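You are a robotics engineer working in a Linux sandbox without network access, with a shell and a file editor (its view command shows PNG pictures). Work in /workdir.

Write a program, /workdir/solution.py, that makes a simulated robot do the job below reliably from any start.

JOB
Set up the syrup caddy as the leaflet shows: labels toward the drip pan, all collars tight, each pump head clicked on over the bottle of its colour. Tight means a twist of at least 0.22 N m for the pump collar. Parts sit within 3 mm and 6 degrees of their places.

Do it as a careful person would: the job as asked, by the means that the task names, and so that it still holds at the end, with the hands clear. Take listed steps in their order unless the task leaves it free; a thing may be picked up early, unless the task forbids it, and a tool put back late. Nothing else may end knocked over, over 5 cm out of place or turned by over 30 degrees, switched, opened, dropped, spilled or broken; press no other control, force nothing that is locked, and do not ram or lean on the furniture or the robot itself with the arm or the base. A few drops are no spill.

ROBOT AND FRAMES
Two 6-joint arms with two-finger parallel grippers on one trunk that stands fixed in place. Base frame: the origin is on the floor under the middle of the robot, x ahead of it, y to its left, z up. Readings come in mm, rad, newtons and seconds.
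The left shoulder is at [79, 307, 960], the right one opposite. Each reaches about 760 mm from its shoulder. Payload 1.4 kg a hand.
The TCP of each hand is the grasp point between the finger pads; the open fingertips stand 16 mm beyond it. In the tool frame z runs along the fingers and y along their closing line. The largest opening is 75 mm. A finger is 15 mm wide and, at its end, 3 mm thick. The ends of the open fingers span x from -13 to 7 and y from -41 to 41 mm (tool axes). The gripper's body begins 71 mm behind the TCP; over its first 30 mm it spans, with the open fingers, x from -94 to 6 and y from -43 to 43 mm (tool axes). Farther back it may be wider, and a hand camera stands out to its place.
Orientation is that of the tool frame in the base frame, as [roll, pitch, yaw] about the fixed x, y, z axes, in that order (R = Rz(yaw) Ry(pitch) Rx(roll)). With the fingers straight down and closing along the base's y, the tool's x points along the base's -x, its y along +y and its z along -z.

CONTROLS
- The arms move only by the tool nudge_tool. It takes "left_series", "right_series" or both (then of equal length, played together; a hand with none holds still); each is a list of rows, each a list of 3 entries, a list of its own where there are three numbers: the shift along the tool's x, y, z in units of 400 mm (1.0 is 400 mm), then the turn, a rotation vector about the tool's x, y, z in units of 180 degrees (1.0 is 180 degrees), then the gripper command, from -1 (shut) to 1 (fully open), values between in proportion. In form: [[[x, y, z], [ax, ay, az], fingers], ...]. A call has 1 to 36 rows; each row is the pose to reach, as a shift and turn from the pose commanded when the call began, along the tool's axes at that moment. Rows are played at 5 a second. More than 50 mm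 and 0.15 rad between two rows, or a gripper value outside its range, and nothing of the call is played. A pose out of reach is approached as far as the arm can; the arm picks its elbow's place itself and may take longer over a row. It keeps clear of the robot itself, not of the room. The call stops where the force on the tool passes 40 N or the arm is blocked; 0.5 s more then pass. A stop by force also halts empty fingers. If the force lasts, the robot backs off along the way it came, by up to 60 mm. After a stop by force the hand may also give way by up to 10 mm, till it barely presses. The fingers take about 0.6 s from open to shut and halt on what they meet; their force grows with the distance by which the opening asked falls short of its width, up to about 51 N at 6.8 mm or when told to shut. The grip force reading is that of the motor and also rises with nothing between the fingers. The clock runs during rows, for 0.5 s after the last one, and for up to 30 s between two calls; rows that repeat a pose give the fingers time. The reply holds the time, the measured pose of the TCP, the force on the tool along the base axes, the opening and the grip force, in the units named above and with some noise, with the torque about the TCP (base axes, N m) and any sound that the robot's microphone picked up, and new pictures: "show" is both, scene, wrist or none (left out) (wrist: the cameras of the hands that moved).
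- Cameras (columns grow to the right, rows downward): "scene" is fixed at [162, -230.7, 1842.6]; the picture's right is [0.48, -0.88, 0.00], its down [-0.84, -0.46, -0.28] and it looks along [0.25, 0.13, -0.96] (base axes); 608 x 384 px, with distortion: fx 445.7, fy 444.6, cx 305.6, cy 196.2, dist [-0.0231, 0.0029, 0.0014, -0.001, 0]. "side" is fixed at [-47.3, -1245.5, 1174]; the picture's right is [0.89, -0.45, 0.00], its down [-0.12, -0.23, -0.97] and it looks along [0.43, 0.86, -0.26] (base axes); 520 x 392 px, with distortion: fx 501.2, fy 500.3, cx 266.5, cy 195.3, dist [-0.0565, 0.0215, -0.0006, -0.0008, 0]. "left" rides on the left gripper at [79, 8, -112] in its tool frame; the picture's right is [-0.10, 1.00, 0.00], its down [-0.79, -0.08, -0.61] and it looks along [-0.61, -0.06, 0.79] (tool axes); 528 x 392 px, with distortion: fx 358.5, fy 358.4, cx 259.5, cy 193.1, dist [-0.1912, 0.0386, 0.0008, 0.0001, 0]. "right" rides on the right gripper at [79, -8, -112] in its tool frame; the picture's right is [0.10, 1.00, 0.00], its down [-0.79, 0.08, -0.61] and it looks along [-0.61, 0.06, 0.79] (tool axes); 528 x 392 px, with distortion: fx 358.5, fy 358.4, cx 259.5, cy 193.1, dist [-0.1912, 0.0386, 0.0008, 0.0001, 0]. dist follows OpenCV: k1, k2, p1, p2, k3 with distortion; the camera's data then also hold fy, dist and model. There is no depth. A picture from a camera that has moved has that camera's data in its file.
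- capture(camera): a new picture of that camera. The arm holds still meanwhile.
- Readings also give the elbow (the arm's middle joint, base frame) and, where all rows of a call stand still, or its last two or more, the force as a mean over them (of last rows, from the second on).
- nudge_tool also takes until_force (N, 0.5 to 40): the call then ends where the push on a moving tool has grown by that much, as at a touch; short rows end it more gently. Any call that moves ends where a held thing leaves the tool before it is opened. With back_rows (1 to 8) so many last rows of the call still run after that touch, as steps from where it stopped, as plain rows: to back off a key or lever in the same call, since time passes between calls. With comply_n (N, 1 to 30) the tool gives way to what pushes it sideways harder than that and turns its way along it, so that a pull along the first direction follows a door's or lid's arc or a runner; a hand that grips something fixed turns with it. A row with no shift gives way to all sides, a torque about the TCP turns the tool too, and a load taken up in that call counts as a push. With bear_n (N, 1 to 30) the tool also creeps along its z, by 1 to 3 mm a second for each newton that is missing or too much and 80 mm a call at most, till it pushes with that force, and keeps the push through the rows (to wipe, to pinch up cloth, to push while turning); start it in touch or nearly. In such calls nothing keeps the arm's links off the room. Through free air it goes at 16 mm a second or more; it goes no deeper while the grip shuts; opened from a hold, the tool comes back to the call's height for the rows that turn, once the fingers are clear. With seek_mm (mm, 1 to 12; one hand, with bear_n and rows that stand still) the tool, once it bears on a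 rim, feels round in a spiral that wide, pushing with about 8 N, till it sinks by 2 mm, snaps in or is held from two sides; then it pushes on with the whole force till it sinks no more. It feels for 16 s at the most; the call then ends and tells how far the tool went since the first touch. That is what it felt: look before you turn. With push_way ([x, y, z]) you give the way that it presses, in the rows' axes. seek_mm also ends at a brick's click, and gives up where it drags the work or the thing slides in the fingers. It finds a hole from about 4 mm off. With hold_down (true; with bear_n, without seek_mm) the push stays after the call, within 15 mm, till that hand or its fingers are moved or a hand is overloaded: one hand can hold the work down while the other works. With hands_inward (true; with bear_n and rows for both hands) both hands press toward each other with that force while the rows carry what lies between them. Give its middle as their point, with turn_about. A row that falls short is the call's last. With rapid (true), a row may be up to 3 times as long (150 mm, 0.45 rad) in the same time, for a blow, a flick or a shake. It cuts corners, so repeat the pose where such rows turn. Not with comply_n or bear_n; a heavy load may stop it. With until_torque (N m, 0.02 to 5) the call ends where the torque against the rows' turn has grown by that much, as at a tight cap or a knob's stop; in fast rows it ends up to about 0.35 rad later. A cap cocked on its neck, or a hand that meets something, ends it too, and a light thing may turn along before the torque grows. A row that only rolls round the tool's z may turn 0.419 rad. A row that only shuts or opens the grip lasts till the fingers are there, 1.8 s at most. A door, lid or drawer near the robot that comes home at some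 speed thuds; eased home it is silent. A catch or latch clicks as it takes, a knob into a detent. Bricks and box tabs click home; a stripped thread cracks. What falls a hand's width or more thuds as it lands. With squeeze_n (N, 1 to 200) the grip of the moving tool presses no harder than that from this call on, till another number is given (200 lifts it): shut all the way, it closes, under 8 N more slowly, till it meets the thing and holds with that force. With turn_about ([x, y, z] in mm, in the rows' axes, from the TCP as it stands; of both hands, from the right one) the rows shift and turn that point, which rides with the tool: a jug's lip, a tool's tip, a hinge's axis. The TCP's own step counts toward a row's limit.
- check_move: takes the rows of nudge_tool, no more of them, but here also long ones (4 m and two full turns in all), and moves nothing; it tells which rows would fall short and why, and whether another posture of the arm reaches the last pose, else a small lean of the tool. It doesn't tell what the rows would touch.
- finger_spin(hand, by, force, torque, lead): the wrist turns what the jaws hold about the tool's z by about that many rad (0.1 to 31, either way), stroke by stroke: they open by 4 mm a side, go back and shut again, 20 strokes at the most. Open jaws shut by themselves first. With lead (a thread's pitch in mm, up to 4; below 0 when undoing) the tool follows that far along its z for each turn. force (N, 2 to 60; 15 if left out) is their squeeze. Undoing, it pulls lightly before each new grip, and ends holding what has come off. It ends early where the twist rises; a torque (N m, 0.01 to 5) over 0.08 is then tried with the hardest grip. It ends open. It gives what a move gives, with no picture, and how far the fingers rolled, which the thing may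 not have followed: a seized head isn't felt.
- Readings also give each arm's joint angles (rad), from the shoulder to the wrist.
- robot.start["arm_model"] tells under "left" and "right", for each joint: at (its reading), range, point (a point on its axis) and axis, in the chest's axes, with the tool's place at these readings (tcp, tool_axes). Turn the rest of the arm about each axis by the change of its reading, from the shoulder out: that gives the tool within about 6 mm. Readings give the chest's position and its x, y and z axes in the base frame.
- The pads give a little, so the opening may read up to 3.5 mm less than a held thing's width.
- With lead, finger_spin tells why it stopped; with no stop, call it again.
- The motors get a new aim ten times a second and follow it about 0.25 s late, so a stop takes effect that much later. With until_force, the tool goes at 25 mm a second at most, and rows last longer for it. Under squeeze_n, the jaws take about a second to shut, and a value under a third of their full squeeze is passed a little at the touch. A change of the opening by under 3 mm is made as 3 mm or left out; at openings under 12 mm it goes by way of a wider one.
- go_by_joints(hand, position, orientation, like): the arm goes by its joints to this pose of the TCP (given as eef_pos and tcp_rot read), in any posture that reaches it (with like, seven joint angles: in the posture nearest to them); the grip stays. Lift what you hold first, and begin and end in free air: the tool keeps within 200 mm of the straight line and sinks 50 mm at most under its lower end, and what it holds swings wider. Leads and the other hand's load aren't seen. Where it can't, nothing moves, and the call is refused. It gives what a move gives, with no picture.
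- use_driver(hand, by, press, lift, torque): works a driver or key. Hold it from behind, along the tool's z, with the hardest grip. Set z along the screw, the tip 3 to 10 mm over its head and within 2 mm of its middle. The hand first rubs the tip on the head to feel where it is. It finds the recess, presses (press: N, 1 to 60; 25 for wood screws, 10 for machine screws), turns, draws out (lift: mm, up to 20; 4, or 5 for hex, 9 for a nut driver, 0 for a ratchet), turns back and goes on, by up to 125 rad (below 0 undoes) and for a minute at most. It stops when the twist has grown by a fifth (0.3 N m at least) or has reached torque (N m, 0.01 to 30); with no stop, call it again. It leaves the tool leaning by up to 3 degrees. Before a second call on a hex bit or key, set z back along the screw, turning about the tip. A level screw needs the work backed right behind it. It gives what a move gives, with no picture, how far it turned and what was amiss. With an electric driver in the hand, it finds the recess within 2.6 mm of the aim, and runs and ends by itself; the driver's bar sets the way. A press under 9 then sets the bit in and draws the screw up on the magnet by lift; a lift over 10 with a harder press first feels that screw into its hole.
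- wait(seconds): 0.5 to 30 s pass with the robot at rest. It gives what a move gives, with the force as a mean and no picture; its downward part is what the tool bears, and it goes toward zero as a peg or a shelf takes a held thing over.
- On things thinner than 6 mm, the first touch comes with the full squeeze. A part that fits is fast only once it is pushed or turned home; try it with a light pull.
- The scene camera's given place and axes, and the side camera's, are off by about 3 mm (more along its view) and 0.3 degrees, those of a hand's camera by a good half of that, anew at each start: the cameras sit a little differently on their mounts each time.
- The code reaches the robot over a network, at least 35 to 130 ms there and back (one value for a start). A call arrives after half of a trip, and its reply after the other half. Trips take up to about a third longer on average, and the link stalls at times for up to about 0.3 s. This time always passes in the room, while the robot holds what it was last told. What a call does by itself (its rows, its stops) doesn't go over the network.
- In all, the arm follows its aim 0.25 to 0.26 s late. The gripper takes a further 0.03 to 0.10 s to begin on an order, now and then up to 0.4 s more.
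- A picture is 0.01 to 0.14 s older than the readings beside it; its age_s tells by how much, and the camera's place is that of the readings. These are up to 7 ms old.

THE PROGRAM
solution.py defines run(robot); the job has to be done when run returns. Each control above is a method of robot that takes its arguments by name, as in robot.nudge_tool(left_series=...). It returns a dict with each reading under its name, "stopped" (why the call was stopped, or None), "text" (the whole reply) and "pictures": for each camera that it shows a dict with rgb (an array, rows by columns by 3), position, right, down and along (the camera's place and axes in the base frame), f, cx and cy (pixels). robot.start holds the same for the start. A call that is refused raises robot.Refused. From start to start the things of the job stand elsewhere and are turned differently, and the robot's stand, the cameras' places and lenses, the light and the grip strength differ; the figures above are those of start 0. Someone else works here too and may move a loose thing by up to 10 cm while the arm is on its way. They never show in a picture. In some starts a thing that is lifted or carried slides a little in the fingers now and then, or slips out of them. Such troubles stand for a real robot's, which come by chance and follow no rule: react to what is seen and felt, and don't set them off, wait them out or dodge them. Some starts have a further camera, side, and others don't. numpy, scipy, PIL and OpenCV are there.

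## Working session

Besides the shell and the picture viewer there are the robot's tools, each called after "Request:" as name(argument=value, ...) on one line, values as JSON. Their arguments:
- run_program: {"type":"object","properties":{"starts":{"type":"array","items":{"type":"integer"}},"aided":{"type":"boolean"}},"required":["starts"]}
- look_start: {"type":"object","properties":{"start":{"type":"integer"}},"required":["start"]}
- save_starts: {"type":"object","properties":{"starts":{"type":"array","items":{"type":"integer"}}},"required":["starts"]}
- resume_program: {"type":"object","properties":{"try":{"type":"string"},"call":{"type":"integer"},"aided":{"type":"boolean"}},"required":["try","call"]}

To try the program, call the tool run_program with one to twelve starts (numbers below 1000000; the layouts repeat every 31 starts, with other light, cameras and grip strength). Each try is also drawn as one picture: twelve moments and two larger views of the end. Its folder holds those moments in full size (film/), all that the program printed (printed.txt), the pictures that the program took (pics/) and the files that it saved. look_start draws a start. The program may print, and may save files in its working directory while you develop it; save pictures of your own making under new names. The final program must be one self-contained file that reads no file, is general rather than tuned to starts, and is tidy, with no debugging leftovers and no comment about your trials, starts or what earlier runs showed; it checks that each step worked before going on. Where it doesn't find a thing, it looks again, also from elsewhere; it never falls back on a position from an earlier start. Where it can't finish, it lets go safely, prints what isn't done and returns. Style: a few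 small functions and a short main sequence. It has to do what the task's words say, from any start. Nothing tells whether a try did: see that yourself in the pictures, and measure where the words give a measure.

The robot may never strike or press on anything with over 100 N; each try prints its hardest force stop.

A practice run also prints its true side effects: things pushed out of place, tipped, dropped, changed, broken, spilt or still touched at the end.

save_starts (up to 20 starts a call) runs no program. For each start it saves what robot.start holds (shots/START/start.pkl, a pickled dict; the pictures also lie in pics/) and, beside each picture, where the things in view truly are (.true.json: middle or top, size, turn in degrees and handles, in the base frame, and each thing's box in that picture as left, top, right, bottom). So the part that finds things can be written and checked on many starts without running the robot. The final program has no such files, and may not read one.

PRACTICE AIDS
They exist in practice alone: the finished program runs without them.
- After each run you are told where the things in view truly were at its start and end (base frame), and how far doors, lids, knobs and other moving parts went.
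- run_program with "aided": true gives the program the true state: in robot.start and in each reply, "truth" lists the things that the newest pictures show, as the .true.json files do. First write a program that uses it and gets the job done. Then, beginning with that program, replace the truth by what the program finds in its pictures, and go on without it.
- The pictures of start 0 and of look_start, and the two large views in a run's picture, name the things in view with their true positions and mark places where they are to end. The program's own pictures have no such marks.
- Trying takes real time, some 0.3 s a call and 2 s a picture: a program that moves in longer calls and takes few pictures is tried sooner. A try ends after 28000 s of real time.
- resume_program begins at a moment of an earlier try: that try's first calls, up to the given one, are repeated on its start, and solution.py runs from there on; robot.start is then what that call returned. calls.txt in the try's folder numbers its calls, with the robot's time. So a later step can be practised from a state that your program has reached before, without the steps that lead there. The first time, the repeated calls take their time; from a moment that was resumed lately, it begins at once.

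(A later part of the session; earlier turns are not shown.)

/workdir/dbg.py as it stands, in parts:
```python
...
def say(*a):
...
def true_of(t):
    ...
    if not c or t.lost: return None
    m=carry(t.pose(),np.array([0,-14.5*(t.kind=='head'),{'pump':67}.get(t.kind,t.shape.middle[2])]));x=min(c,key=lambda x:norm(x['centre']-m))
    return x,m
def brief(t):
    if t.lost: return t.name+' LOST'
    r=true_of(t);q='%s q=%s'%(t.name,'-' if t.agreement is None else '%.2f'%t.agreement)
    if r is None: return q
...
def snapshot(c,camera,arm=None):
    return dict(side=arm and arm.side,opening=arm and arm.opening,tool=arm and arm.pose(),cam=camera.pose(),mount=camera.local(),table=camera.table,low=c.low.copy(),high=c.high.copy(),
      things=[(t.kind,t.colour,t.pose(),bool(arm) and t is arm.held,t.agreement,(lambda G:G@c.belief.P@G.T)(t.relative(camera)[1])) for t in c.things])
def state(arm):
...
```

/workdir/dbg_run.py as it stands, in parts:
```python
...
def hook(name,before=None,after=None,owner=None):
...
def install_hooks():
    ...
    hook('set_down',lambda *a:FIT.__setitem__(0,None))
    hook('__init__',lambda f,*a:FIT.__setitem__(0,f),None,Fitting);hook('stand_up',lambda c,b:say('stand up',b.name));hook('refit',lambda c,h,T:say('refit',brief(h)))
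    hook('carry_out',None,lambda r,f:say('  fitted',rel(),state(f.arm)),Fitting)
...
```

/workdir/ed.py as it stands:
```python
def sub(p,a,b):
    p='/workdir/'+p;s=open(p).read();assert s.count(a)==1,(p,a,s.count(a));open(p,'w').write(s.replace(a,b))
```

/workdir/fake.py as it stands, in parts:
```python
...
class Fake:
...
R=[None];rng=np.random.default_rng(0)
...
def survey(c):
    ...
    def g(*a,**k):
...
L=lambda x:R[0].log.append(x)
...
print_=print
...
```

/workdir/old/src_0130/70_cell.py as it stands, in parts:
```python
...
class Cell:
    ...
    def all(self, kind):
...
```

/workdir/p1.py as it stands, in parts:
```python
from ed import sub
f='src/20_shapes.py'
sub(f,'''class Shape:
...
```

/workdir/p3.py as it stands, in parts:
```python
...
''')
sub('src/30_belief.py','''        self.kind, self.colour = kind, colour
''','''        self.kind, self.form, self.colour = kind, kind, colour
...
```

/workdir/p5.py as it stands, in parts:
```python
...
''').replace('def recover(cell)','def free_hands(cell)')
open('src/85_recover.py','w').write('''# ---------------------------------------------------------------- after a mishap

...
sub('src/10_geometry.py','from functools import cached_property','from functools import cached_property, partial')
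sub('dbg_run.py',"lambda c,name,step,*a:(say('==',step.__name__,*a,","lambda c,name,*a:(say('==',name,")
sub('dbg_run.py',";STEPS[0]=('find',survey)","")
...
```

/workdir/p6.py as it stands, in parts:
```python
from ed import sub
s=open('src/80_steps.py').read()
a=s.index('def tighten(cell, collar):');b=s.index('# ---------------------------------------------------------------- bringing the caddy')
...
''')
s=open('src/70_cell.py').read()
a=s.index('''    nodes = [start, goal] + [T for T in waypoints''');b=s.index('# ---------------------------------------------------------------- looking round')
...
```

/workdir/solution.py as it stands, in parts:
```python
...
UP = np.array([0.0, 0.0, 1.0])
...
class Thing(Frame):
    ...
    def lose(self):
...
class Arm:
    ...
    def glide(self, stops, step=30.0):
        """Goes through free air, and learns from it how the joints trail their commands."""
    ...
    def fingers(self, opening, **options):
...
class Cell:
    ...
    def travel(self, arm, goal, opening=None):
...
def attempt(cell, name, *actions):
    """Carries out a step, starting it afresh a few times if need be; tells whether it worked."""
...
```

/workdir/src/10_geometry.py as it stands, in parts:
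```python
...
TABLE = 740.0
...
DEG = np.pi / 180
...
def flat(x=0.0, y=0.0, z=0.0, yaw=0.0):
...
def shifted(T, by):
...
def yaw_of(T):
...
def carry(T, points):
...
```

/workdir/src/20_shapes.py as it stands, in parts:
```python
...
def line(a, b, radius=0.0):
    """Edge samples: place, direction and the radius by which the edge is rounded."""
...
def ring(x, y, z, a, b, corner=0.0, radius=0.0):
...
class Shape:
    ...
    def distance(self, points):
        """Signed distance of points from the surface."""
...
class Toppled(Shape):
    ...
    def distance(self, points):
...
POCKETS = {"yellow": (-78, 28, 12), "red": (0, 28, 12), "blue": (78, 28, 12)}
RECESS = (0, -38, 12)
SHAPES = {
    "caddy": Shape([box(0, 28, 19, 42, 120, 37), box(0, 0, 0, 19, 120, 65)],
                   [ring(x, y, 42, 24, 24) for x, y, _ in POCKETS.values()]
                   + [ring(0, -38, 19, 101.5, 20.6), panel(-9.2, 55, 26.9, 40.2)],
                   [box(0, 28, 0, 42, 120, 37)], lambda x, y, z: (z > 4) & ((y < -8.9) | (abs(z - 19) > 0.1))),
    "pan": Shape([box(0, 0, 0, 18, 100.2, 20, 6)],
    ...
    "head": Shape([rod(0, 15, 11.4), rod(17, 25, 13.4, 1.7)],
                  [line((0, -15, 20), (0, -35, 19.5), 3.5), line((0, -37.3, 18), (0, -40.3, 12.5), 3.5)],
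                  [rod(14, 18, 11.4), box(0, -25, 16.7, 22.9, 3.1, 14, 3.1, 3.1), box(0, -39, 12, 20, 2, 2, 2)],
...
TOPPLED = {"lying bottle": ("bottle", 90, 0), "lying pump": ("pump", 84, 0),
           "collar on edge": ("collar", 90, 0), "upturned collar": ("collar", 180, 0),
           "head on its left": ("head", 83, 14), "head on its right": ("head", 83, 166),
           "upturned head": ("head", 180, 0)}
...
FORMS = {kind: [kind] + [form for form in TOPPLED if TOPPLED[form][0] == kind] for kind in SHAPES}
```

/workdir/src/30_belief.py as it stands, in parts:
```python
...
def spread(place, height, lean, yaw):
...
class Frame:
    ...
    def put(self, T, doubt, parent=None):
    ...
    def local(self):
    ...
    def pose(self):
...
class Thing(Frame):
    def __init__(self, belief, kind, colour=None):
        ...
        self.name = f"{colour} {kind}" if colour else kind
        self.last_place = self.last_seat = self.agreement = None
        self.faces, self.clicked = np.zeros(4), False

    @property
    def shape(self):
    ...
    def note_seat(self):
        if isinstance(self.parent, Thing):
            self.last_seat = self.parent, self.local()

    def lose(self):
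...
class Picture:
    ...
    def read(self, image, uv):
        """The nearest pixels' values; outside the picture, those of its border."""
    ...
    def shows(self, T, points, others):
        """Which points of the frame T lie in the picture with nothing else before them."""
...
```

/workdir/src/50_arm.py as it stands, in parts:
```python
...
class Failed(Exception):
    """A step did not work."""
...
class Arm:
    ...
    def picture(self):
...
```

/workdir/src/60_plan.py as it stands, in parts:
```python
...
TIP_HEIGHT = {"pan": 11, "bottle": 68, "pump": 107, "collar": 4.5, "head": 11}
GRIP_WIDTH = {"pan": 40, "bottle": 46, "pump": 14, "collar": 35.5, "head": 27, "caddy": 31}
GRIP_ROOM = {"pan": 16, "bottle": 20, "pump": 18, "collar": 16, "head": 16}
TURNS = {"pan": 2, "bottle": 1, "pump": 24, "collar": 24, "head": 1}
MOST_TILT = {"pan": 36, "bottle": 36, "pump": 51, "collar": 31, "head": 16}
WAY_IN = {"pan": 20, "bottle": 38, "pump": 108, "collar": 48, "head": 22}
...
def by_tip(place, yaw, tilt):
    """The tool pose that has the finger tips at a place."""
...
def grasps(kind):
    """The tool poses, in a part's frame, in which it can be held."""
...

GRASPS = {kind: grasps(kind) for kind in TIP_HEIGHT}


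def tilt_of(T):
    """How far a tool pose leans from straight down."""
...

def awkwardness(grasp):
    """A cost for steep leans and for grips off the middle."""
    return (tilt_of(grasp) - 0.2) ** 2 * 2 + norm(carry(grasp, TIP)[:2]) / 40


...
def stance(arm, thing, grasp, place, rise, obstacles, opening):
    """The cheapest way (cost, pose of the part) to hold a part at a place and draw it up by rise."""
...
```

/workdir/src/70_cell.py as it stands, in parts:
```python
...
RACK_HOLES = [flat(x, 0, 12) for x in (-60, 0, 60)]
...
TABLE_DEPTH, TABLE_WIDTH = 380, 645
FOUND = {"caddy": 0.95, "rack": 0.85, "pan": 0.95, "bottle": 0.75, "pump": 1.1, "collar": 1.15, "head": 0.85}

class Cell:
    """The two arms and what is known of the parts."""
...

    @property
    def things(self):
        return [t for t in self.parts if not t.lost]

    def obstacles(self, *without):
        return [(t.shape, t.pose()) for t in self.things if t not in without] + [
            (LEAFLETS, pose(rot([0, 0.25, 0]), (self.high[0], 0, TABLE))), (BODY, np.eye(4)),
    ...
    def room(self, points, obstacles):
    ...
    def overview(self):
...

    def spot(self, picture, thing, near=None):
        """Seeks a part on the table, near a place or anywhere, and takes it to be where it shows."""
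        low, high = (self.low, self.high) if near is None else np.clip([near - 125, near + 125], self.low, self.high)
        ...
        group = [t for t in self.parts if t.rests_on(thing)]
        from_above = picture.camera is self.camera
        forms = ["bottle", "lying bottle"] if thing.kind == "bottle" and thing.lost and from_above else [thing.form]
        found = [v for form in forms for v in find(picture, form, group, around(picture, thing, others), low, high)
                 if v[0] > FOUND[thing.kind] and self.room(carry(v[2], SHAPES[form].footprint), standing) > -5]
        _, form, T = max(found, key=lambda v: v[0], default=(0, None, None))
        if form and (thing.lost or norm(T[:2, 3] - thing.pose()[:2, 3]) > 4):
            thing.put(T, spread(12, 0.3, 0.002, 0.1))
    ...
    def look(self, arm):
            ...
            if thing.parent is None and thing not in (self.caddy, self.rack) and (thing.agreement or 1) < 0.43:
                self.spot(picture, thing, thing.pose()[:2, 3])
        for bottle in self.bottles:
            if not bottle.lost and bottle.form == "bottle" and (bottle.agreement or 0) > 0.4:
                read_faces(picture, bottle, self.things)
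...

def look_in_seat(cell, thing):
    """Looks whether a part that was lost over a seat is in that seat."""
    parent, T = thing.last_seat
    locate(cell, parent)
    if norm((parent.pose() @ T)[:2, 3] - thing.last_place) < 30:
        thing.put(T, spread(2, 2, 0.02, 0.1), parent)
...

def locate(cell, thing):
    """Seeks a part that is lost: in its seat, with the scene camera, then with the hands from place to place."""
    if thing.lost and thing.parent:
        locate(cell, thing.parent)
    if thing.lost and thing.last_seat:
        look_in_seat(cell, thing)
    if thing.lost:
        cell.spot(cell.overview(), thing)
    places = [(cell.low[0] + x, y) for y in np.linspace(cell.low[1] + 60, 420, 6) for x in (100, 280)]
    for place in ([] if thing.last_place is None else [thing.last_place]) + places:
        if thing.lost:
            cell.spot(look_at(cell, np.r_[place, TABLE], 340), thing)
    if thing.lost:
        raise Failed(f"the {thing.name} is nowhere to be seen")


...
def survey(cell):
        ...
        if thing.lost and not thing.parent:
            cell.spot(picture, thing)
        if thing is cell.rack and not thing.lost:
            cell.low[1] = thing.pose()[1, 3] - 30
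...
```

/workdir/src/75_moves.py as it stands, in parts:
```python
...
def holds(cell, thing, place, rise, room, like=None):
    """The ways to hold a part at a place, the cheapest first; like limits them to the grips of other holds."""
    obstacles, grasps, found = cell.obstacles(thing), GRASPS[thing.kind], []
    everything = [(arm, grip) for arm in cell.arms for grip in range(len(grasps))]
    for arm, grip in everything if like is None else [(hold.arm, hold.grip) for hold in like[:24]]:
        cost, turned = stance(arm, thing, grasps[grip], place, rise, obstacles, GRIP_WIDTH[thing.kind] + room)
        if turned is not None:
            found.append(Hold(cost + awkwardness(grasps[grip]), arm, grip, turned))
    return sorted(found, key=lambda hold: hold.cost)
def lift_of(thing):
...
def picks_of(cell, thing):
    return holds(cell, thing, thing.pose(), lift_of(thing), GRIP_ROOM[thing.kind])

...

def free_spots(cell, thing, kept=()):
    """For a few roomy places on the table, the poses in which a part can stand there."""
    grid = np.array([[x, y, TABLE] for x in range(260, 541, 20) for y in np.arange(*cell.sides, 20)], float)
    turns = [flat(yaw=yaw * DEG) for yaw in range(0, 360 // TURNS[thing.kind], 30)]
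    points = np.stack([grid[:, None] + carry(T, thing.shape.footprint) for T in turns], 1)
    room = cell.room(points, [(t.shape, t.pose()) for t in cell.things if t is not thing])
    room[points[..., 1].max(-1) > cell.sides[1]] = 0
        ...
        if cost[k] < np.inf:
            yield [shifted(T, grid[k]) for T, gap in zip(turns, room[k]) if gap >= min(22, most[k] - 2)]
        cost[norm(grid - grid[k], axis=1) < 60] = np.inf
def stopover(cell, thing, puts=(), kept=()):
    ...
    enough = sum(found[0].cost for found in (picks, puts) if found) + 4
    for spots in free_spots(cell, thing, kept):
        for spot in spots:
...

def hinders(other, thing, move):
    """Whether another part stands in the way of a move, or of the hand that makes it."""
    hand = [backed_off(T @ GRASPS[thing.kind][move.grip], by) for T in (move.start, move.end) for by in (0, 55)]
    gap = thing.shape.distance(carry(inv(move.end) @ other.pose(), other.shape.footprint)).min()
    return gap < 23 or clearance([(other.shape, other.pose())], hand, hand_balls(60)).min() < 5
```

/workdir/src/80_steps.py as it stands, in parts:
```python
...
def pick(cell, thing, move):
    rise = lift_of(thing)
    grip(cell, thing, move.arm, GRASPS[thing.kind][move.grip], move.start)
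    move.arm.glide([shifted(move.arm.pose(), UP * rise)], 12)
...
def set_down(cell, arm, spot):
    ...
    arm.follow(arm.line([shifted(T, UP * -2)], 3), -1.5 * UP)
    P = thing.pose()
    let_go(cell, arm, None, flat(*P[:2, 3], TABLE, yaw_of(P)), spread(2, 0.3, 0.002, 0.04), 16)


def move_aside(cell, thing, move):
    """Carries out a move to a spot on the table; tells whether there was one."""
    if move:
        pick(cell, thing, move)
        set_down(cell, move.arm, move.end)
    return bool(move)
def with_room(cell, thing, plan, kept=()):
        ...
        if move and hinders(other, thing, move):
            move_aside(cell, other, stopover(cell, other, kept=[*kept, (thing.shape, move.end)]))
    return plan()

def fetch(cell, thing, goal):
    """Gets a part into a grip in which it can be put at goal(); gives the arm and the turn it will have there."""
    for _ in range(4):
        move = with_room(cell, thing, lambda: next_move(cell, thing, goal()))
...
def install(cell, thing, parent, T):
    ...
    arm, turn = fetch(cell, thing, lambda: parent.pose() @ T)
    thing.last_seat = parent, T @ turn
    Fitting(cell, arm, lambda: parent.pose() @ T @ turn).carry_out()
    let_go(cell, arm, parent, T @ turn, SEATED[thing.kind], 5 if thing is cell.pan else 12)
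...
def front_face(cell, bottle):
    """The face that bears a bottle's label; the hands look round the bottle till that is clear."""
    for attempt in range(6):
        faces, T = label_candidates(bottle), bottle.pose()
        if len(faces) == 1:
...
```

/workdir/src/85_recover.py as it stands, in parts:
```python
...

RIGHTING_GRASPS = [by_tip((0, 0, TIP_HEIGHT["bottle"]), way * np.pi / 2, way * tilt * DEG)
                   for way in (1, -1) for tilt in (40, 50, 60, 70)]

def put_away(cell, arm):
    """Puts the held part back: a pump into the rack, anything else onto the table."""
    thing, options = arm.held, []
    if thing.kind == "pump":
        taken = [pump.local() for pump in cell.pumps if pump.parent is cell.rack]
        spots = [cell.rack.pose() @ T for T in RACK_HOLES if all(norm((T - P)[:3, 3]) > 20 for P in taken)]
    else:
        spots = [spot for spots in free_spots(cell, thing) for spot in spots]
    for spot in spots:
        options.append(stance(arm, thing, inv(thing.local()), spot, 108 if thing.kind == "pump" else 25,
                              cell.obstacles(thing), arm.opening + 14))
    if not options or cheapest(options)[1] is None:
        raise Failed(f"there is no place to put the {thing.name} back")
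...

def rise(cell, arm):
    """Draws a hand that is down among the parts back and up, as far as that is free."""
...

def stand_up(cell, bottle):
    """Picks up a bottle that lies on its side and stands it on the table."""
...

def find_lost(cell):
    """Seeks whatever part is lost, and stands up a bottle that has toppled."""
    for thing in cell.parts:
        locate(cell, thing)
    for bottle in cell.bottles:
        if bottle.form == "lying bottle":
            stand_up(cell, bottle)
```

View /workdir/v70.png

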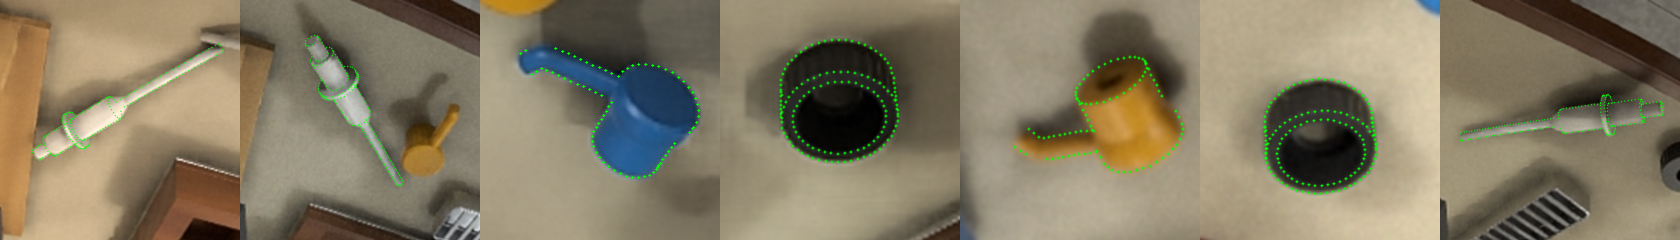

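```bash
cd /workdir && cat > p2.py <<'E'
from ed import sub
sub('src/20_shapes.py','''line((0, -37.3, 18), (0, -40.3, 12.5), 3.5)],''','''line((0, -37.3, 18), (0, -40.3, 12.5), 3.5),
                   ring(0, 0, 0, 4.3, 4.3, 4.3)],''')
f='src/30_belief.py'
sub(f,'''        self.last_place = self.last_seat = self.agreement = None
        self.faces, self.clicked = np.zeros(4), False
''','''        self.last_place = self.agreement = None
        self.seats, self.faces, self.clicked = [], np.zeros(4), False
''')
sub(f,'''    @property
    def base(self):''','''    @property
    def toppled(self):
        return self.form != self.kind

    @property
    def base(self):''')
sub(f,'''            self.last_seat = self.parent, self.local()
''','''            self.seats.append((self.parent, self.local()))
''')
f='src/60_plan.py'
sub(f,'''"collar": 35.5, "head": 27, "caddy": 31}
GRIP_ROOM = {"pan": 16, "bottle": 20, "pump": 18, "collar": 16, "head": 16}
TURNS = {"pan": 2, "bottle": 1, "pump": 24, "collar": 24, "head": 1}''','''"collar": 35.5, "head": 26, "caddy": 31}
GRIP_ROOM = {"pan": 16, "bottle": 20, "pump": 18, "collar": 16, "head": 17}
TURNS = {"pan": 2, "bottle": 1, "pump": 24, "collar": 24, "head": 1}''')
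sub(f,'''GRASPS = {kind: grasps(kind) for kind in TIP_HEIGHT}
''','''def turning_grasps(height, tilts, spins=(0,)):
    """Grasps that reach a little past the axis of a part on its side; they lean either way about the closing line."""
    return [flat(yaw=-spin * DEG) @ by_tip((2, 0, height), np.pi * (tilt < 0), tilt * DEG)
            for tilt in tilts for spin in spins]


TURNING = {"bottle": turning_grasps(64, (40, 50, 60, 70, 90, 110, 125, -40, -50, -60, -70, -90, -110, -125)),
           "pump": turning_grasps(109, (45, 55, 65, 75)) + turning_grasps(82, (100, 120, -50, -65, -85, -105)),
           "collar": turning_grasps(7.75, (48, 70, 90, 115, 142, 165, -38, -65, -90, -110, -132)),
           "head": turning_grasps(6, (-38, -60, -83, -105, -124, -160), (14, 166))}
GRASPS = {kind: grasps(kind) for kind in TIP_HEIGHT} | {form: TURNING[TOPPLED[form][0]] for form in TOPPLED}
''')
sub(f,'''def awkwardness(grasp):
    """A cost for steep leans and for grips off the middle."""
    return (tilt_of(grasp) - 0.2) ** 2''','''def awkwardness(place, grasp):
    """A cost for steep leans and for grips off the middle."""
    return (tilt_of(place @ grasp) - 0.2) ** 2''')
f='src/70_cell.py'
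sub(f,'"pump": 1.1, "collar": 1.15','"pump": 1.0, "collar": 1.15')
sub(f,'''    def spot(self, picture, thing, near=None):
        """Seeks a part on the table, near a place or anywhere, and takes it to be where it shows."""''','''    def spot(self, picture, thing, forms, near=None):
        """Seeks a part on the table in some forms, near a place or anywhere, and takes it to be where it shows."""''')
sub(f,'''        from_above = picture.camera is self.camera
        forms = ["bottle", "lying bottle"] if thing.kind == "bottle" and thing.lost and from_above else [thing.form]
''','')
sub(f,"if form and (thing.lost or norm(","if form and (thing.lost or form != thing.form or norm(")
sub(f,"self.spot(picture, thing, thing.pose()[:2, 3])","self.spot(picture, thing, [thing.form], thing.pose()[:2, 3])")
sub(f,'''if not bottle.lost and bottle.form == "bottle" and''','''if not bottle.lost and not bottle.toppled and''')
sub(f,'''def look_in_seat(cell, thing):
    """Looks whether a part that was lost over a seat is in that seat."""
    parent, T = thing.last_seat
    locate(cell, parent)
''','''def look_in_seat(cell, thing, parent, T):
    """Looks whether a part that was lost over a seat is in that seat."""
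    locate(cell, parent)
''')
sub(f,'''def locate(cell, thing):
    """Seeks a part that is lost: in its seat, with the scene camera, then with the hands from place to place."""
    if thing.lost and thing.parent:
        locate(cell, thing.parent)
    if thing.lost and thing.last_seat:
        look_in_seat(cell, thing)
    if thing.lost:
        cell.spot(cell.overview(), thing)
    places = [(cell.low[0] + x, y) for y in np.linspace(cell.low[1] + 60, 420, 6) for x in (100, 280)]
    for place in ([] if thing.last_place is None else [thing.last_place]) + places:
        if thing.lost:
            cell.spot(look_at(cell, np.r_[place, TABLE], 340), thing)
    if thing.lost:
        raise Failed(f"the {thing.name} is nowhere to be seen")
''','''def search_table(cell, thing):
    """Seeks a part with the scene camera, then with the hands from place to place; it may have fallen over."""
    fallen = thing.last_place is not None
    forms = [form for form in FORMS[thing.kind] if form != "pump"] if fallen else [thing.kind]
    cell.spot(cell.overview(), thing, forms)
    places = [(cell.low[0] + x, y) for y in np.linspace(cell.low[1] + 60, 420, 6) for x in (100, 280)]
    for place in [thing.last_place] * fallen + places:
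        if thing.lost:
            with suppress(NoView):
                cell.spot(look_at(cell, np.r_[place, TABLE], 340), thing, forms)
    if thing.lost:
        raise Failed(f"the {thing.name} is nowhere to be seen")
    if fallen and thing.kind in ("collar", "head"):
        cell.spot(look_at(cell, thing.pose()[:3, 3], 320), thing, forms, thing.pose()[:2, 3])


def locate(cell, thing):
    """Seeks a part that is lost: in the seats that it was last taken from or to, then on the table."""
    if thing.lost and thing.parent:
        locate(cell, thing.parent)
    for seat in thing.seats[-2:]:
        if thing.lost:
            look_in_seat(cell, thing, *seat)
    if thing.lost:
        search_table(cell, thing)
''')
sub(f,'''            with suppress(NoView):
                cell.spot(look_at(cell, np.r_[place, TABLE], 340), thing, forms)''','''            cell.spot(look_at(cell, np.r_[place, TABLE], 340), thing, forms)''')
sub(f,"            cell.spot(picture, thing)\n","            cell.spot(picture, thing, [thing.kind])\n")
f='src/75_moves.py'
sub(f,'''    obstacles, grasps, found = cell.obstacles(thing), GRASPS[thing.kind], []
    everything = [(arm, grip) for arm in cell.arms for grip in range(len(grasps))]
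    for arm, grip in everything if like is None else [(hold.arm, hold.grip) for hold in like[:24]]:
''','''    obstacles, grasps, found = cell.obstacles(thing), GRASPS[thing.form], []
    everything = [(arm, grip) for arm in cell.arms for grip in range(len(grasps))]
    for arm, grip in everything if like is None else list({(hold.arm, hold.grip): 0 for hold in like})[:24]:
''')
sub(f,"awkwardness(grasps[grip])","awkwardness(turned, grasps[grip])")
sub(f,"return holds(cell, thing, thing.pose(), lift_of(thing)","return holds(cell, thing, thing.pose() @ thing.shape.rest, lift_of(thing)")
sub(f,'''def free_spots(cell, thing, kept=()):
    """For a few roomy places on the table, the poses in which a part can stand there."""
    grid = np.array([[x, y, TABLE] for x in range(260, 541, 20) for y in np.arange(*cell.sides, 20)], float)
    turns = [flat(yaw=yaw * DEG) for yaw in range(0, 360 // TURNS[thing.kind], 30)]
    points = np.stack([grid[:, None] + carry(T, thing.shape.footprint) for T in turns], 1)
''','''def free_spots(cell, thing, shape, kept=()):
    """For a few roomy places on the table, the poses in which a part can rest there, upright or as a toppled shape."""
    grid = np.array([[x, y, TABLE] for x in range(260, 541, 20) for y in np.arange(*cell.sides, 20)], float)
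    alike = TURNS[thing.kind] if abs(shape.rest[2, 2]) > 0.9 else 1
    turns = [flat(yaw=yaw * DEG) for yaw in range(0, 360 // alike, 30)]
    points = np.stack([grid[:, None] + carry(T, shape.footprint) for T in turns], 1)
''')
sub(f,"yield [shifted(T, grid[k]) for T, gap","yield [shifted(T, grid[k]) @ shape.rest for T, gap")
sub(f,"for spots in free_spots(cell, thing, kept):","for spots in free_spots(cell, thing, thing.shape, kept):")
sub(f,'''def hinders(other, thing, move):''','''def resting_places(cell, thing, form):
    """The poses in which a part can be left in a form, each with the height from which it is lowered."""
    if form != "pump":
        return [(spot, 25) for spots in free_spots(cell, thing, SHAPES[form]) for spot in spots]
    taken = [pump.local() for pump in cell.pumps if pump.parent is cell.rack]
    return [(cell.rack.pose() @ T, WAY_IN["pump"]) for T in RACK_HOLES if all(norm((T - P)[:3, 3]) > 20 for P in taken)]


def righting_move(cell, thing):
    """The move that turns a toppled part a quarter toward upright, or lays it so that this can be done."""
    forms = [form for form in FORMS[thing.kind] if 0.5 < SHAPES[form].rest[2, 2] - thing.shape.rest[2, 2] < 1.5]
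    puts = [hold for form in forms for place, rise in resting_places(cell, thing, form)
            for hold in holds(cell, thing, place, rise, 14)]
    puts.sort(key=lambda hold: hold.cost)
    return cheapest(pairs(picks_of(cell, thing), puts)) or puts and stopover(cell, thing, puts)


def hinders(other, thing, move):''')
sub(f,"GRASPS[thing.kind][move.grip], by)","GRASPS[thing.form][move.grip], by)")
sub(f,"gap = thing.shape.distance(","gap = SHAPES[thing.kind].distance(")
f='src/80_steps.py'
sub(f,"grip(cell, thing, move.arm, GRASPS[thing.kind][move.grip], move.start)","grip(cell, thing, move.arm, GRASPS[thing.form][move.grip], move.start)")
sub(f,'''    P = thing.pose()
    let_go(cell, arm, None, flat(*P[:2, 3], TABLE, yaw_of(P)), spread(2, 0.3, 0.002, 0.04), 16)
''','''    thing.form = max(FORMS[thing.kind], key=lambda form: SHAPES[form].rest[2, :3] @ spot[2, :3])
    P = thing.pose() @ inv(thing.shape.rest)
    let_go(cell, arm, None, flat(*P[:2, 3], TABLE, yaw_of(P)), spread(2 + 2 * thing.toppled, 0.3, 0.002, 0.04), 16)


def put_down(cell, arm, place):
    """Leaves the held part at a place on the table, or a pump in the rack."""
    if arm.held.kind == "pump" and place[2, 2] > 0.9:
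        T = inv(cell.rack.pose()) @ place
        arm.held.seats.append((cell.rack, T))
        Fitting(cell, arm, lambda: cell.rack.pose() @ T).carry_out()
        let_go(cell, arm, cell.rack, T, spread(1.5, 1, 0.02, 0), 12)
    else:
        set_down(cell, arm, place)
''')
sub(f,'''    """Carries out a move to a spot on the table; tells whether there was one."""
    if move:
        pick(cell, thing, move)
        set_down(cell, move.arm, move.end)''','''    """Carries out a move to a resting place; tells whether there was one."""
    if move:
        pick(cell, thing, move)
        put_down(cell, move.arm, move.end)''')
sub(f,"kept=[*kept, (thing.shape, move.end)]","kept=[*kept, (SHAPES[thing.kind], move.end)]")
sub(f,'''def fetch(cell, thing, goal):
    """Gets a part into a grip in which it can be put at goal(); gives the arm and the turn it will have there."""
''','''def stand_up(cell, thing):
    """Turns a part that has toppled, move by move, till it is upright."""
    for _ in range(5):
        if not thing.toppled or not move_aside(cell, thing, with_room(cell, thing, lambda: righting_move(cell, thing))):
            break
    if thing.toppled:
        raise Failed(f"there is no way to stand the {thing.name} up")


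def fetch(cell, thing, goal):
    """Gets a part into a grip in which it can be put at goal(); gives the arm and the turn it will have there."""
    stand_up(cell, thing)
''')
sub(f,"    thing.last_seat = parent, T @ turn\n","    thing.seats.append((parent, T @ turn))\n")
sub(f,'''round the bottle till that is clear."""
''','''round the bottle till that is clear."""
    stand_up(cell, bottle)
''')
f='src/85_recover.py'
s=open('/workdir/'+f).read()
a=s.index('RIGHTING_GRASPS =');b=s.index('def rise(')
s=s[:a]+'''def put_away(cell, arm):
    """Puts the held part down again, upright if its grip allows that."""
    thing, obstacles = arm.held, cell.obstacles(arm.held)
    for form in FORMS[thing.kind]:
        best = cheapest(stance(arm, thing, inv(thing.local()), place, height, obstacles, arm.opening + 14)
                        for place, height in resting_places(cell, thing, form))
        if best and best[1] is not None:
            return put_down(cell, arm, best[1])
    raise Failed(f"there is no place to put the {thing.name} back")


'''+s[b:s.index('def stand_up(')]+'''def find_lost(cell):
    for thing in cell.parts:
        locate(cell, thing)


'''
open('/workdir/'+f,'w').write(s)
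E
python3 p2.py && cat src/*.py > /tmp/s.py && python3 -m py_compile /tmp/s.py && wc -l /tmp/s.py && awk 'length>120' /tmp/s.py; cat t61.py; cat fake.py | head -70
```

```text
2041 /tmp/s.py
"""fake: topple a bottle at random and stand it up"""
import sys;exec(open('/workdir/fake.py').read().rsplit("if __name__",1)[0])
for n in eval(sys.argv[1]):
  for rep in range(3):
    R[0]=Fake(n);R[0].n=n;c=Cell(R[0]);survey(c);g=np.random.default_rng(n*10+rep);b=c.bottles[rep];P=b.pose()
    for _ in range(50):
        a=g.uniform(0,2*np.pi) if rep else np.arctan2(P[1,3]-300,P[0,3]-60)+np.pi/2+g.normal()*.4
        T=flat(*P[:2,3],TABLE,a)@flat(0,g.uniform(70,95))
        if c.room(carry(T,SHAPES['lying bottle'].footprint),[(u.shape,u.pose()) for u in c.things if u is not b])>2: break
    else: continue
    b.put(T,spread(1,.3,.002,.01));b.form='lying bottle';R[0].log=[];t0=time.time()
    try:
        c.retire();find_lost(c);L('OK')
    except Failed as e: L('FAIL '+str(e))
    print_(n,rep,T[:2,3].astype(int),'neck %d'%np.degrees(wrap(a+np.pi/2)),'cpu%d'%(time.time()-t0),*R[0].log,flush=True)
"""offline logic test: kinematic robot, vision replaced by the belief itself"""
exec(open('/workdir/load.py').read())
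import time,traceback
FRICTION*=1e-6;BACKLASH*=1e-6;STIFFNESS*=1e6
class Fake:
    class Refused(Exception): pass
    def __init__(s,n):
        s.start=common.load(n%31);s.st={k:v for k,v in s.start.items() if k.startswith(('left_','right_'))};s.t=0;s.pics=0;s.sq=200;s.strokes=0;s.log=[]
    def T(s,side): return pose(Rotation.from_euler('xyz',s.st[side+'_tcp_rot']).as_matrix(),s.st[side+'_eef_pos'])
    def set(s,side,T): s.st[side+'_tcp_rot']=Rotation.from_matrix(T[:3,:3]).as_euler('xyz');s.st[side+'_eef_pos']=T[:3,3]
    def go_by_joints(s,hand,position,orientation,like): s.st[hand+'_tcp_rot']=orientation;s.st[hand+'_eef_pos']=position;return dict(s.st,stopped=None)
    def nudge_tool(s,**k):
        side='left' if 'left_series' in k else 'right';rows=k[side+'_series'];T=s.T(side);s.t+=.2*len(rows)+.7
        for r in rows:
            P=T@twist(np.r_[np.array(r[0])*400,np.array(r[1])*np.pi])
            if min((inverse(SIDES[side],P)-LOW).min(),(HIGH-inverse(SIDES[side],P)).min())<0: s.log.append('REACH');break
        s.set(side,P);g=rows[-1][2];s.sq=k.get('squeeze_n',s.sq)
        s.st[side+'_width']=(g+1)*37.5 if g>-1 else GRIP_WIDTH.get(s.aim.kind,30)-1.3
        s.st[side+'_moment']=[0,0,.5];stop=None
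        if 'until_torque' in k:
            s.strokes+=abs(untwist(inv(T)@P)[5]) if len(rows)<20 else .125*len(rows)
            if s.strokes>19: s.strokes=0;stop='torque'
        return dict(s.st,stopped=stop,text='heard: snap' if 'bear_n' in k else '')
R=[None];rng=np.random.default_rng(0)
def look(c,arm):
    R[0].pics+=1;back=inv(arm.camera.pose())
    for t in c.things: t.agreement=.7
    for b in c.bottles:
        for k in range(4):
            T=back@b.pose()@quarter(k);p=carry(T,LABEL.mean(0))
            if facing(T)>.25 and abs(p[0]/p[2])<.7 and -.55<p[1]/p[2]<.25 and p[2]>0 and not any(t.shape.hides(carry(inv(t.pose())@b.pose()@quarter(k),LABEL),inv(back@t.pose())[:3,3]).mean()>.5 for t in c.things if t is not b): b.faces[k]+=facing(T)*(1 if k==b.true else -1)
Cell.look=look
def survey(c):
    for a in c.arms: c.park(a)
    tr=common.truth(R[0].n%31);free=list(c.parts)
    for t in tr:
        k,col=kind_of(t)
        if k and k!='pump':
            p=next(p for p in free if (p.kind,p.colour)==(k,col));free.remove(p);T=tpose(t)
            if k=='bottle': p.true=rng.integers(4);T=T@quarter(-p.true)
            p.put(T,spread(1,.3,.002,.01))
    if c.rack.lost:
        ps=np.array([t['centre'] for t in tr if kind_of(t)[0]=='pump']);d=ps[ps[:,0].argmax()]-ps[ps[:,0].argmin()];c.rack.put(flat(*ps[:,:2].mean(0),TABLE,np.arctan2(d[1],d[0])),np.ones(6))
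    pic=Picture(R[0].start["pictures"]["scene"],c.camera);balance(pic,[]);c.low[0]=front_edge(pic);c.high[0]=c.low[0]+380
    if R[0].n>30:
        g=np.random.default_rng(R[0].n)
        for a in c.arms: c.belief.x[a.zero]=g.normal(size=6)*[.012,.012,.012,.05,.04,.05];c.park(a)
        for t in g.permutation([t for t in c.things if t.parent is None and t is not c.rack])[:3]:
            for _ in range(50):
                a=g.uniform(0,7);T=shifted(t.pose(),g.uniform(40,100)*np.array([np.cos(a),np.sin(a),0]))@flat(yaw=g.normal()*.1)
                P=carry(T,t.shape.footprint)
                if c.room(P,[(u.shape,u.pose()) for u in c.things if u is not t])>20 and P[:,1].min()>c.rack.pose()[1,3]: t.guess=T;break
    for a in c.arms:
        loose=np.array([t.pose()[:3,3] for t in c.things if t.parent is None and t is not c.rack])
        look_at(c,c.caddy.pose()[:3,3],380,[a]);look_at(c,loose[np.argsort(np.abs(loose[:,1]-300*a.s))[:4]].mean(0),320,[a])
    c.sides=c.rack.pose()[1,3]+np.array([10,TABLE_WIDTH])
def hook(name,before=None,after=None):
    f=globals()[name]
    def g(*a,**k):
        if before: before(*a,**k)
        r=f(*a,**k)
        if after: after(r,*a,**k)
        return r
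    g.__name__=name;globals()[name]=g
L=lambda x:R[0].log.append(x)
hook('reach_for',lambda c,arm,t,*a:setattr(R[0],'aim',t))
hook('pick',lambda c,t,m:L('%s:%s%d'%(t.kind[:2],m.arm.side[0],round(np.degrees(tilt_of(GRASPS[t.kind][m.grip]))))+('(%d)'%m.cost if m.cost>6 else '')))
hook('set_down',lambda *a:L('v'))
hook('drag',lambda c,g:L('DRAG%s'%(g-c.caddy.pose())[:2,3].astype(int)),lambda r,c,g:L('over%d'%overreach(c,c.caddy.pose())))
hook('strokes',None,lambda r,*a:L('T%s%d/%d'%(r[0].side[0],np.degrees(r[1])+.5,np.degrees(r[2][0]-r[2][-1]))))
```

```bash
cd /workdir && python3 - <<'E'
from ed import sub
sub('src/80_steps.py',"P = thing.pose() @ inv(thing.shape.rest)","P = thing.pose() @ inv(SHAPES[thing.form].rest)")
sub('fake.py',"tilt_of(GRASPS[t.kind][m.grip])","tilt_of(m.start@GRASPS[t.form][m.grip])")
sub('dbg_run.py',"tilt_of(GRASPS[t.kind][m.grip])","tilt_of(m.start@GRASPS[t.form][m.grip])")
E
cat load.py both.sh; nproc; cat > t73.py <<'E'
"""fake: topple a part at random and stand it up"""
import sys;exec(open('/workdir/fake.py').read().rsplit("if __name__",1)[0])
FS=list(TOPPLED)
for n in eval(sys.argv[1]):
  for rep,form in enumerate(FS):
    if len(sys.argv)>2 and sys.argv[2] not in form or form=='collar on edge' or form==FS[4+n%2]: continue
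    R[0]=Fake(n);R[0].n=n;c=Cell(R[0]);survey(c);g=np.random.default_rng(n*10+rep);kind=TOPPLED[form][0]
    b=[t for t in c.parts if t.kind==kind][0];P=b.pose()
    c.pan.put(flat(*RECESS),np.ones(6),c.caddy);c.caddy.guess=near_place(c,[c.rack]) 
    if kind!='bottle':
        for t in c.bottles: t.put(flat(*POCKETS[t.colour]),np.ones(6),c.caddy)
    for _ in range(500):
        u=g.uniform(0,1)**2;T=flat(*(P[:2,3]*(1-u)+u*c.caddy.pose()[:2,3]+g.normal(size=2)*(25 if kind in('head','collar') else 70)),TABLE,g.uniform(0,7))
        if c.room(carry(T,SHAPES[form].footprint),[(u.shape,u.pose()) for u in c.things if u is not b])>2 and T[1,3]>c.sides[0]: break
    else: continue
    b.put(T,spread(1,.3,.002,.01));b.form=form;R[0].log=[];t0=time.time()
    try:
        c.retire();stand_up(c,b);L('OK')
    except Failed as e: L('FAIL '+str(e)[9:25])
    print_(form.replace(' ','_'),n,T[:2,3].astype(int),'%d'%np.degrees(yaw_of(T)),'cpu%d'%(time.time()-t0),*R[0].log,flush=True)
E
export OMP_NUM_THREADS=1 OPENBLAS_NUM_THREADS=1; (timeout 550 python3 t73.py "range(0,8,2)" > /tmp/a.txt 2>&1 & timeout 550 python3 t73.py "range(1,8,2)" > /tmp/b.txt 2>&1; wait); sort /tmp/a.txt /tmp/b.txt | cut -c1-120
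```

```text
import glob,sys
for f in sorted(glob.glob('/workdir/src/*.py')): exec(compile(open(f).read(),f,'exec'))
exec(open('/workdir/dbg.py').read())
from mont import mont
import common
np.set_printoptions(precision=2,suppress=True,linewidth=190)
#!/bin/bash
# both.sh script.py "list a" "list b"
(OMP_NUM_THREADS=1 timeout 570 python3 $1 "$2" > /tmp/a0 2>&1 & OMP_NUM_THREADS=1 timeout 570 python3 $1 "$3" > /tmp/a1 2>&1; wait); sort -n -s /tmp/a0 /tmp/a1
2
head_on_its_left 1 [496  11] -72 cpu6 FAIL no way to stand 
head_on_its_left 3 [325 532] -98 cpu1 he:l45 v OK
head_on_its_left 5 [375 353] -128 cpu1 he:l45 v OK
head_on_its_left 7 [345 129] -59 cpu7 FAIL no way to stand 
head_on_its_right 0 [ 449 -115] 114 cpu1 he:l45 v OK
head_on_its_right 2 [521 287] 147 cpu1 he:l45 v OK
head_on_its_right 4 [340  34] -34 cpu4 he:r0(6) v he:r45 v OK
head_on_its_right 6 [404 115] -121 cpu1 he:r45 v OK
lying_bottle 0 [485 -84] 6 cpu5 bo:r20 v bo:l40 v OK
lying_bottle 1 [518  54] -22 cpu5 bo:l35 v bo:r40 v OK
lying_bottle 2 [587 -47] 108 cpu9 bo:l20 v bo:l15 v bo:l50 v OK
lying_bottle 3 [550 -38] 43 cpu6 bo:r35 v bo:l40 v OK
lying_bottle 4 [371  95] -104 cpu5 bo:l35(8) v bo:r40 v OK
lying_bottle 5 [571  23] 159 cpu2 bo:l50 v OK
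lying_bottle 6 [484  87] 37 cpu7 bo:r35 v bo:l50 v OK
lying_bottle 7 [494 216] 27 cpu6 bo:l0 v bo:l40 v OK
lying_pump 0 [ 365 -392] -102 cpu0 pu:r39 OK
lying_pump 1 [ 590 -255] 11 cpu2 pu:r16(7) v pu:r39 OK
lying_pump 2 [343 -52] -79 cpu0 pu:r32 OK
lying_pump 3 [ 335 -161] -42 cpu0 pu:r31(6) OK
lying_pump 4 [ 396 -305] -6 cpu3 pu:r36(8) v pu:r32 OK
lying_pump 5 [ 312 -234] -66 cpu4 pu:r1(7) v pu:r29 OK
lying_pump 6 [ 320 -330] -79 cpu0 pu:r32 OK
lying_pump 7 [ 348 -227] -6 cpu4 pu:r22(8) v pu:l24 OK
upturned_collar 0 [340  91] -126 cpu24 co:l38 v co:l29(6) v co:r52 v OK
upturned_collar 1 [388 -24] 104 cpu22 co:r48 v co:l52 v OK
upturned_collar 2 [473  54] 45 cpu18 co:l48 v co:r52 v OK
upturned_collar 3 [316  65] -35 cpu22 co:l48 v co:l0 v co:r52 v OK
upturned_collar 4 [404 148] 105 cpu24 co:r48 v co:r0 v co:l52 v OK
upturned_collar 5 [463 343] 14 cpu24 co:l38 v co:r29(6) v co:l52 v OK
upturned_collar 6 [459 109] -157 cpu21 co:l48 v co:l42 v OK
upturned_collar 7 [477 -16] -162 cpu65 FAIL no way to stand 
upturned_head 0 [525 -21] 150 cpu9 he:r20(7) v he:l56 v he:r45 v OK
upturned_head 1 [475  60] 139 cpu4 he:r56 v he:l45 v OK
upturned_head 2 [431 227] -74 cpu6 he:l56(6) v he:l0(6) v he:l45 v OK
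upturned_head 3 [351 444] 161 cpu9 he:l20(7) v he:r56 v he:l45 v OK
upturned_head 4 [360  57] -50 cpu13 he:l20(7) v he:l56 v he:l22(6) v he:r45 v OK
upturned_head 5 [420 228] 144 cpu12 he:l20(8) v he:l56 v he:l0(6) v he:l45 v OK
upturned_head 6 [372  -8] 175 cpu15 FAIL no way to stand 
upturned_head 7 [296 220] 27 cpu15 FAIL no way to stand 
```

```bash
cd /workdir && python3 - <<'E'
from ed import sub
sub('src/60_plan.py',"(-38, -60, -83, -105, -124, -160), (14, 166)","(-38, -60, -83, -105, -124, -160, 85, 110, 134, 165), (14, 166)")
E
export OMP_NUM_THREADS=1 OPENBLAS_NUM_THREADS=1; (timeout 550 python3 t73.py "range(0,16)" head > /tmp/a.txt 2>&1 & (timeout 250 python3 t73.py "range(8,30)" pump; timeout 300 python3 t73.py "range(8,30)" bottle) > /tmp/b.txt 2>&1; wait); cat /tmp/a.txt /tmp/b.txt | awk '{n[$1]++; if($NF=="OK")k[$1]++} END{for(f in n)print f,k[f],n[f]}';  cat /tmp/a.txt /tmp/b.txt | grep -v "OK$" | cut -c1-120; grep REACH /tmp/a.txt /tmp/b.txt | head
```

```text
lying_bottle 19 22
lying_pump 17 22
head_on_its_left 8 8
head_on_its_right 8 8
upturned_head 12 16
upturned_head 0 [525 -21] 150 cpu16 he:r15 v FAIL no way to stand 
upturned_head 6 [372  -8] 175 cpu18 FAIL no way to stand 
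upturned_head 8 [347 -98] 149 cpu17 FAIL no way to stand 
upturned_head 9 [407  48] -118 cpu18 FAIL no way to stand 
lying_pump 12 [ 486 -214] 56 cpu10 FAIL no way to stand 
lying_pump 14 [ 560 -222] 72 cpu9 FAIL no way to stand 
lying_pump 15 [ 502 -315] 17 cpu6 FAIL no way to stand 
lying_pump 18 [ 368 -251] 12 cpu12 FAIL no way to stand 
lying_pump 22 [ 501 -166] 50 cpu10 FAIL no way to stand 
lying_bottle 14 [614 -68] 87 cpu8 FAIL no way to stand 
lying_bottle 16 [ 566 -177] -102 cpu9 FAIL no way to stand 
lying_bottle 17 [593 142] -95 cpu8 FAIL no way to stand 
```

```bash
cd /workdir && python3 - <<'E'
from ed import sub
sub('t73.py',"except Failed as e: L('FAIL '+str(e)[9:25])","""except Failed as e:
        L('FAIL picks %d'%len(picks_of(c,b)))
        with supposing(dict.fromkeys([t for t in c.things if t.parent is None and t is not b and t not in(c.caddy,c.rack)])): L('cleared %d %s'%(len(picks_of(c,b)),bool(righting_move(c,b))))
        with supposing(dict.fromkeys([t for t in c.things if t.parent is None and t is not b])): L('alone %d'%len(picks_of(c,b)))
        L('spots %s'%[len(s) for s in free_spots(c,b,b.shape)])""")
E
export OMP_NUM_THREADS=1 OPENBLAS_NUM_THREADS=1; (timeout 550 python3 t73.py "[0,6,8,9]" "upturned head" > /tmp/a.txt 2>&1 & (timeout 250 python3 t73.py "[12,14,15,18,22]" pump; timeout 300 python3 t73.py "[14,16,17]" bottle;python3 t73.py "[7]" collar) > /tmp/b.txt 2>&1; wait); cat /tmp/a.txt /tmp/b.txt | cut -c1-150
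```

```text
upturned_head 0 [525 -21] 150 cpu18 he:r15 v FAIL picks 1 cleared 3 True alone 3 spots [4, 12, 12, 12, 12, 12, 12, 12, 12, 4, 12, 3, 12, 3]
upturned_head 6 [372  -8] 175 cpu21 FAIL picks 0 cleared 0 False alone 3 spots [12, 12, 12, 12, 12, 12, 12, 12, 12, 12, 12, 12, 2, 12]
upturned_head 8 [347 -98] 149 cpu21 FAIL picks 4 cleared 4 False alone 5 spots [12, 12, 11, 12, 12, 12, 12, 12, 5, 12, 12, 12, 4, 3]
upturned_head 9 [407  48] -118 cpu20 FAIL picks 3 cleared 3 False alone 5 spots [12, 12, 12, 5, 12, 12, 12, 4, 12, 12, 12, 12, 12, 12]
lying_pump 12 [ 486 -214] 56 cpu13 FAIL picks 0 cleared 0 False alone 5 spots [8, 8, 12, 4, 2, 6, 4, 8, 8, 6, 9, 2, 9, 1]
lying_pump 14 [ 560 -222] 72 cpu11 FAIL picks 0 cleared 0 False alone 5 spots [10, 11, 8, 2, 6, 8, 2, 6, 2, 4, 1, 2, 2, 1]
lying_pump 15 [ 502 -315] 17 cpu8 FAIL picks 0 cleared 0 False alone 2 spots [6, 9, 2, 1, 8, 8, 5, 8, 2, 2, 2, 3, 1, 2]
lying_pump 18 [ 368 -251] 12 cpu16 FAIL picks 0 cleared 0 False alone 4 spots [3, 8, 10, 7, 3, 10, 10, 2, 5, 2, 7, 6, 6, 10]
lying_pump 22 [ 501 -166] 50 cpu13 FAIL picks 0 cleared 0 False alone 3 spots [10, 6, 4, 9, 6, 3, 12, 2, 6, 2, 2, 1, 4, 1]
lying_bottle 14 [614 -68] 87 cpu10 FAIL picks 0 cleared 0 False alone 0 spots [4, 4, 4, 2, 1, 1, 1, 1, 1, 1]
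lying_bottle 16 [ 566 -177] -102 cpu12 FAIL picks 0 cleared 0 False alone 8 spots [2, 4, 1, 3, 2, 2, 2, 2, 3, 3, 1, 4, 2, 1]
lying_bottle 17 [593 142] -95 cpu11 FAIL picks 0 cleared 0 False alone 0 spots [2, 2, 2, 2, 2, 1, 2, 1, 2, 2, 2, 2, 2, 1]
upturned_collar 7 [477 -16] -162 cpu73 FAIL picks 0 cleared 0 False alone 6 spots [1, 1, 1, 1, 1, 1, 1, 1, 1, 1, 1, 1, 1, 1]
```

```bash
cd /workdir
python3 - <<'E'
from ed import sub
sub('src/75_moves.py',"for hold in like})[:24]:","for hold in like})[:40]:")
sub('dbg.py',"m=carry(t.pose(),np.array([0,-14.5*(t.kind=='head'),{'pump':67}.get(t.kind,t.shape.middle[2])]))","m=carry(t.pose()@t.shape.rest,np.array([0,-14.5*(t.kind=='head'),{'pump':67}.get(t.kind,SHAPES[t.kind].middle[2])]))")
sub('dbg.py',"q='%s q=%s'%(t.name,","q='%s q=%s'%(t.name+('<%s>'%t.form if t.toppled else ''),")
sub('dbg.py',"things=[(t.kind,","things=[(t.form,")
sub('dbg_run.py',"hook('stand_up',lambda c,b:say('stand up',b.name))","hook('stand_up',lambda c,b:b.toppled and say('stand up',b.name,b.form))")
E
cat > e_right.py <<'E'

def topple(cell,thing,form,rng):
    keep=GRASPS[thing.kind];GRASPS[thing.kind]=TURNING[thing.kind]
    try:
        for _ in range(2):
            puts=[h._replace(cost=h.cost+rng.uniform(0,2)) for place,rise_ in resting_places(cell,thing,form) for h in holds(cell,thing,place,rise_,14)]
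            puts.sort(key=lambda h:h.cost)
            move=cheapest(pairs(picks_of(cell,thing),puts)) or stopover(cell,thing,puts)
            if not move_aside(cell,thing,move): raise Failed('cannot topple')
            if thing.form==form: return
    finally: GRASPS[thing.kind]=keep
def drop(cell,thing,h,rng):
    hold=cheapest(picks_of(cell,thing));arm=hold.arm;best=None
    for spots in free_spots(cell,thing,thing.shape):
        for spot in spots[:12]:
            c,P=stance(arm,thing,GRASPS[thing.kind][hold.grip],shifted(spot,UP*h),20,cell.obstacles(thing),60)
            room=cell.room(spot[None,:3,3]+UP*7,[(t.shape,t.pose()) for t in cell.things if t is not thing])
            if P is not None and (best is None or c-room/5<best[0]): best=c-room/5,P
    pick(cell,thing,Move(0,arm,hold.grip,hold.pose,None,False))
    cell.travel(arm,best[1]@inv(thing.local()));arm.fingers(arm.opening+10);arm.glide([shifted(arm.pose(),UP*60)],12);arm.fingers(0)
def real_run(robot):
    cell=Cell(robot);n=int(os.getcwd().split('start')[-1]);rng=np.random.default_rng(n);survey(cell)
    near=lambda ts:sorted(ts,key=lambda t:t.pose()[0,3]);H,C,B=near(cell.heads),near(cell.collars),near(cell.bottles)
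    side=['head on its left','head on its right']
    for thing,forms in [(H[0],[side[n%2]]),(C[0],['collar on edge','upturned collar']),(H[1],[side[1-n%2],'upturned head']),(cell.pumps[0],None),(B[0],None)]:
        try:
            say('#### prepare',thing.name,forms)
            if forms:
                for form in forms: topple(cell,thing,form,rng)
                thing.lose()
            else: drop(cell,thing,15 if thing.kind=='pump' else 40,rng)
        except (Failed,robot.Refused) as e: say('#### prepare failed',e)
        ok=attempt(cell,'right '+thing.name,free_hands,find_lost,lambda c:(say('#### found',brief(thing)),stand_up(c,thing)))
        cell.overview();say('#### result',ok,brief(thing))
        if not ok and thing.lost: cell.parts.remove(thing)
E
cat src/*.py dbg.py dbg_run.py e_right.py > solution.py && python3 -m py_compile solution.py && echo built
```

```text
built
```

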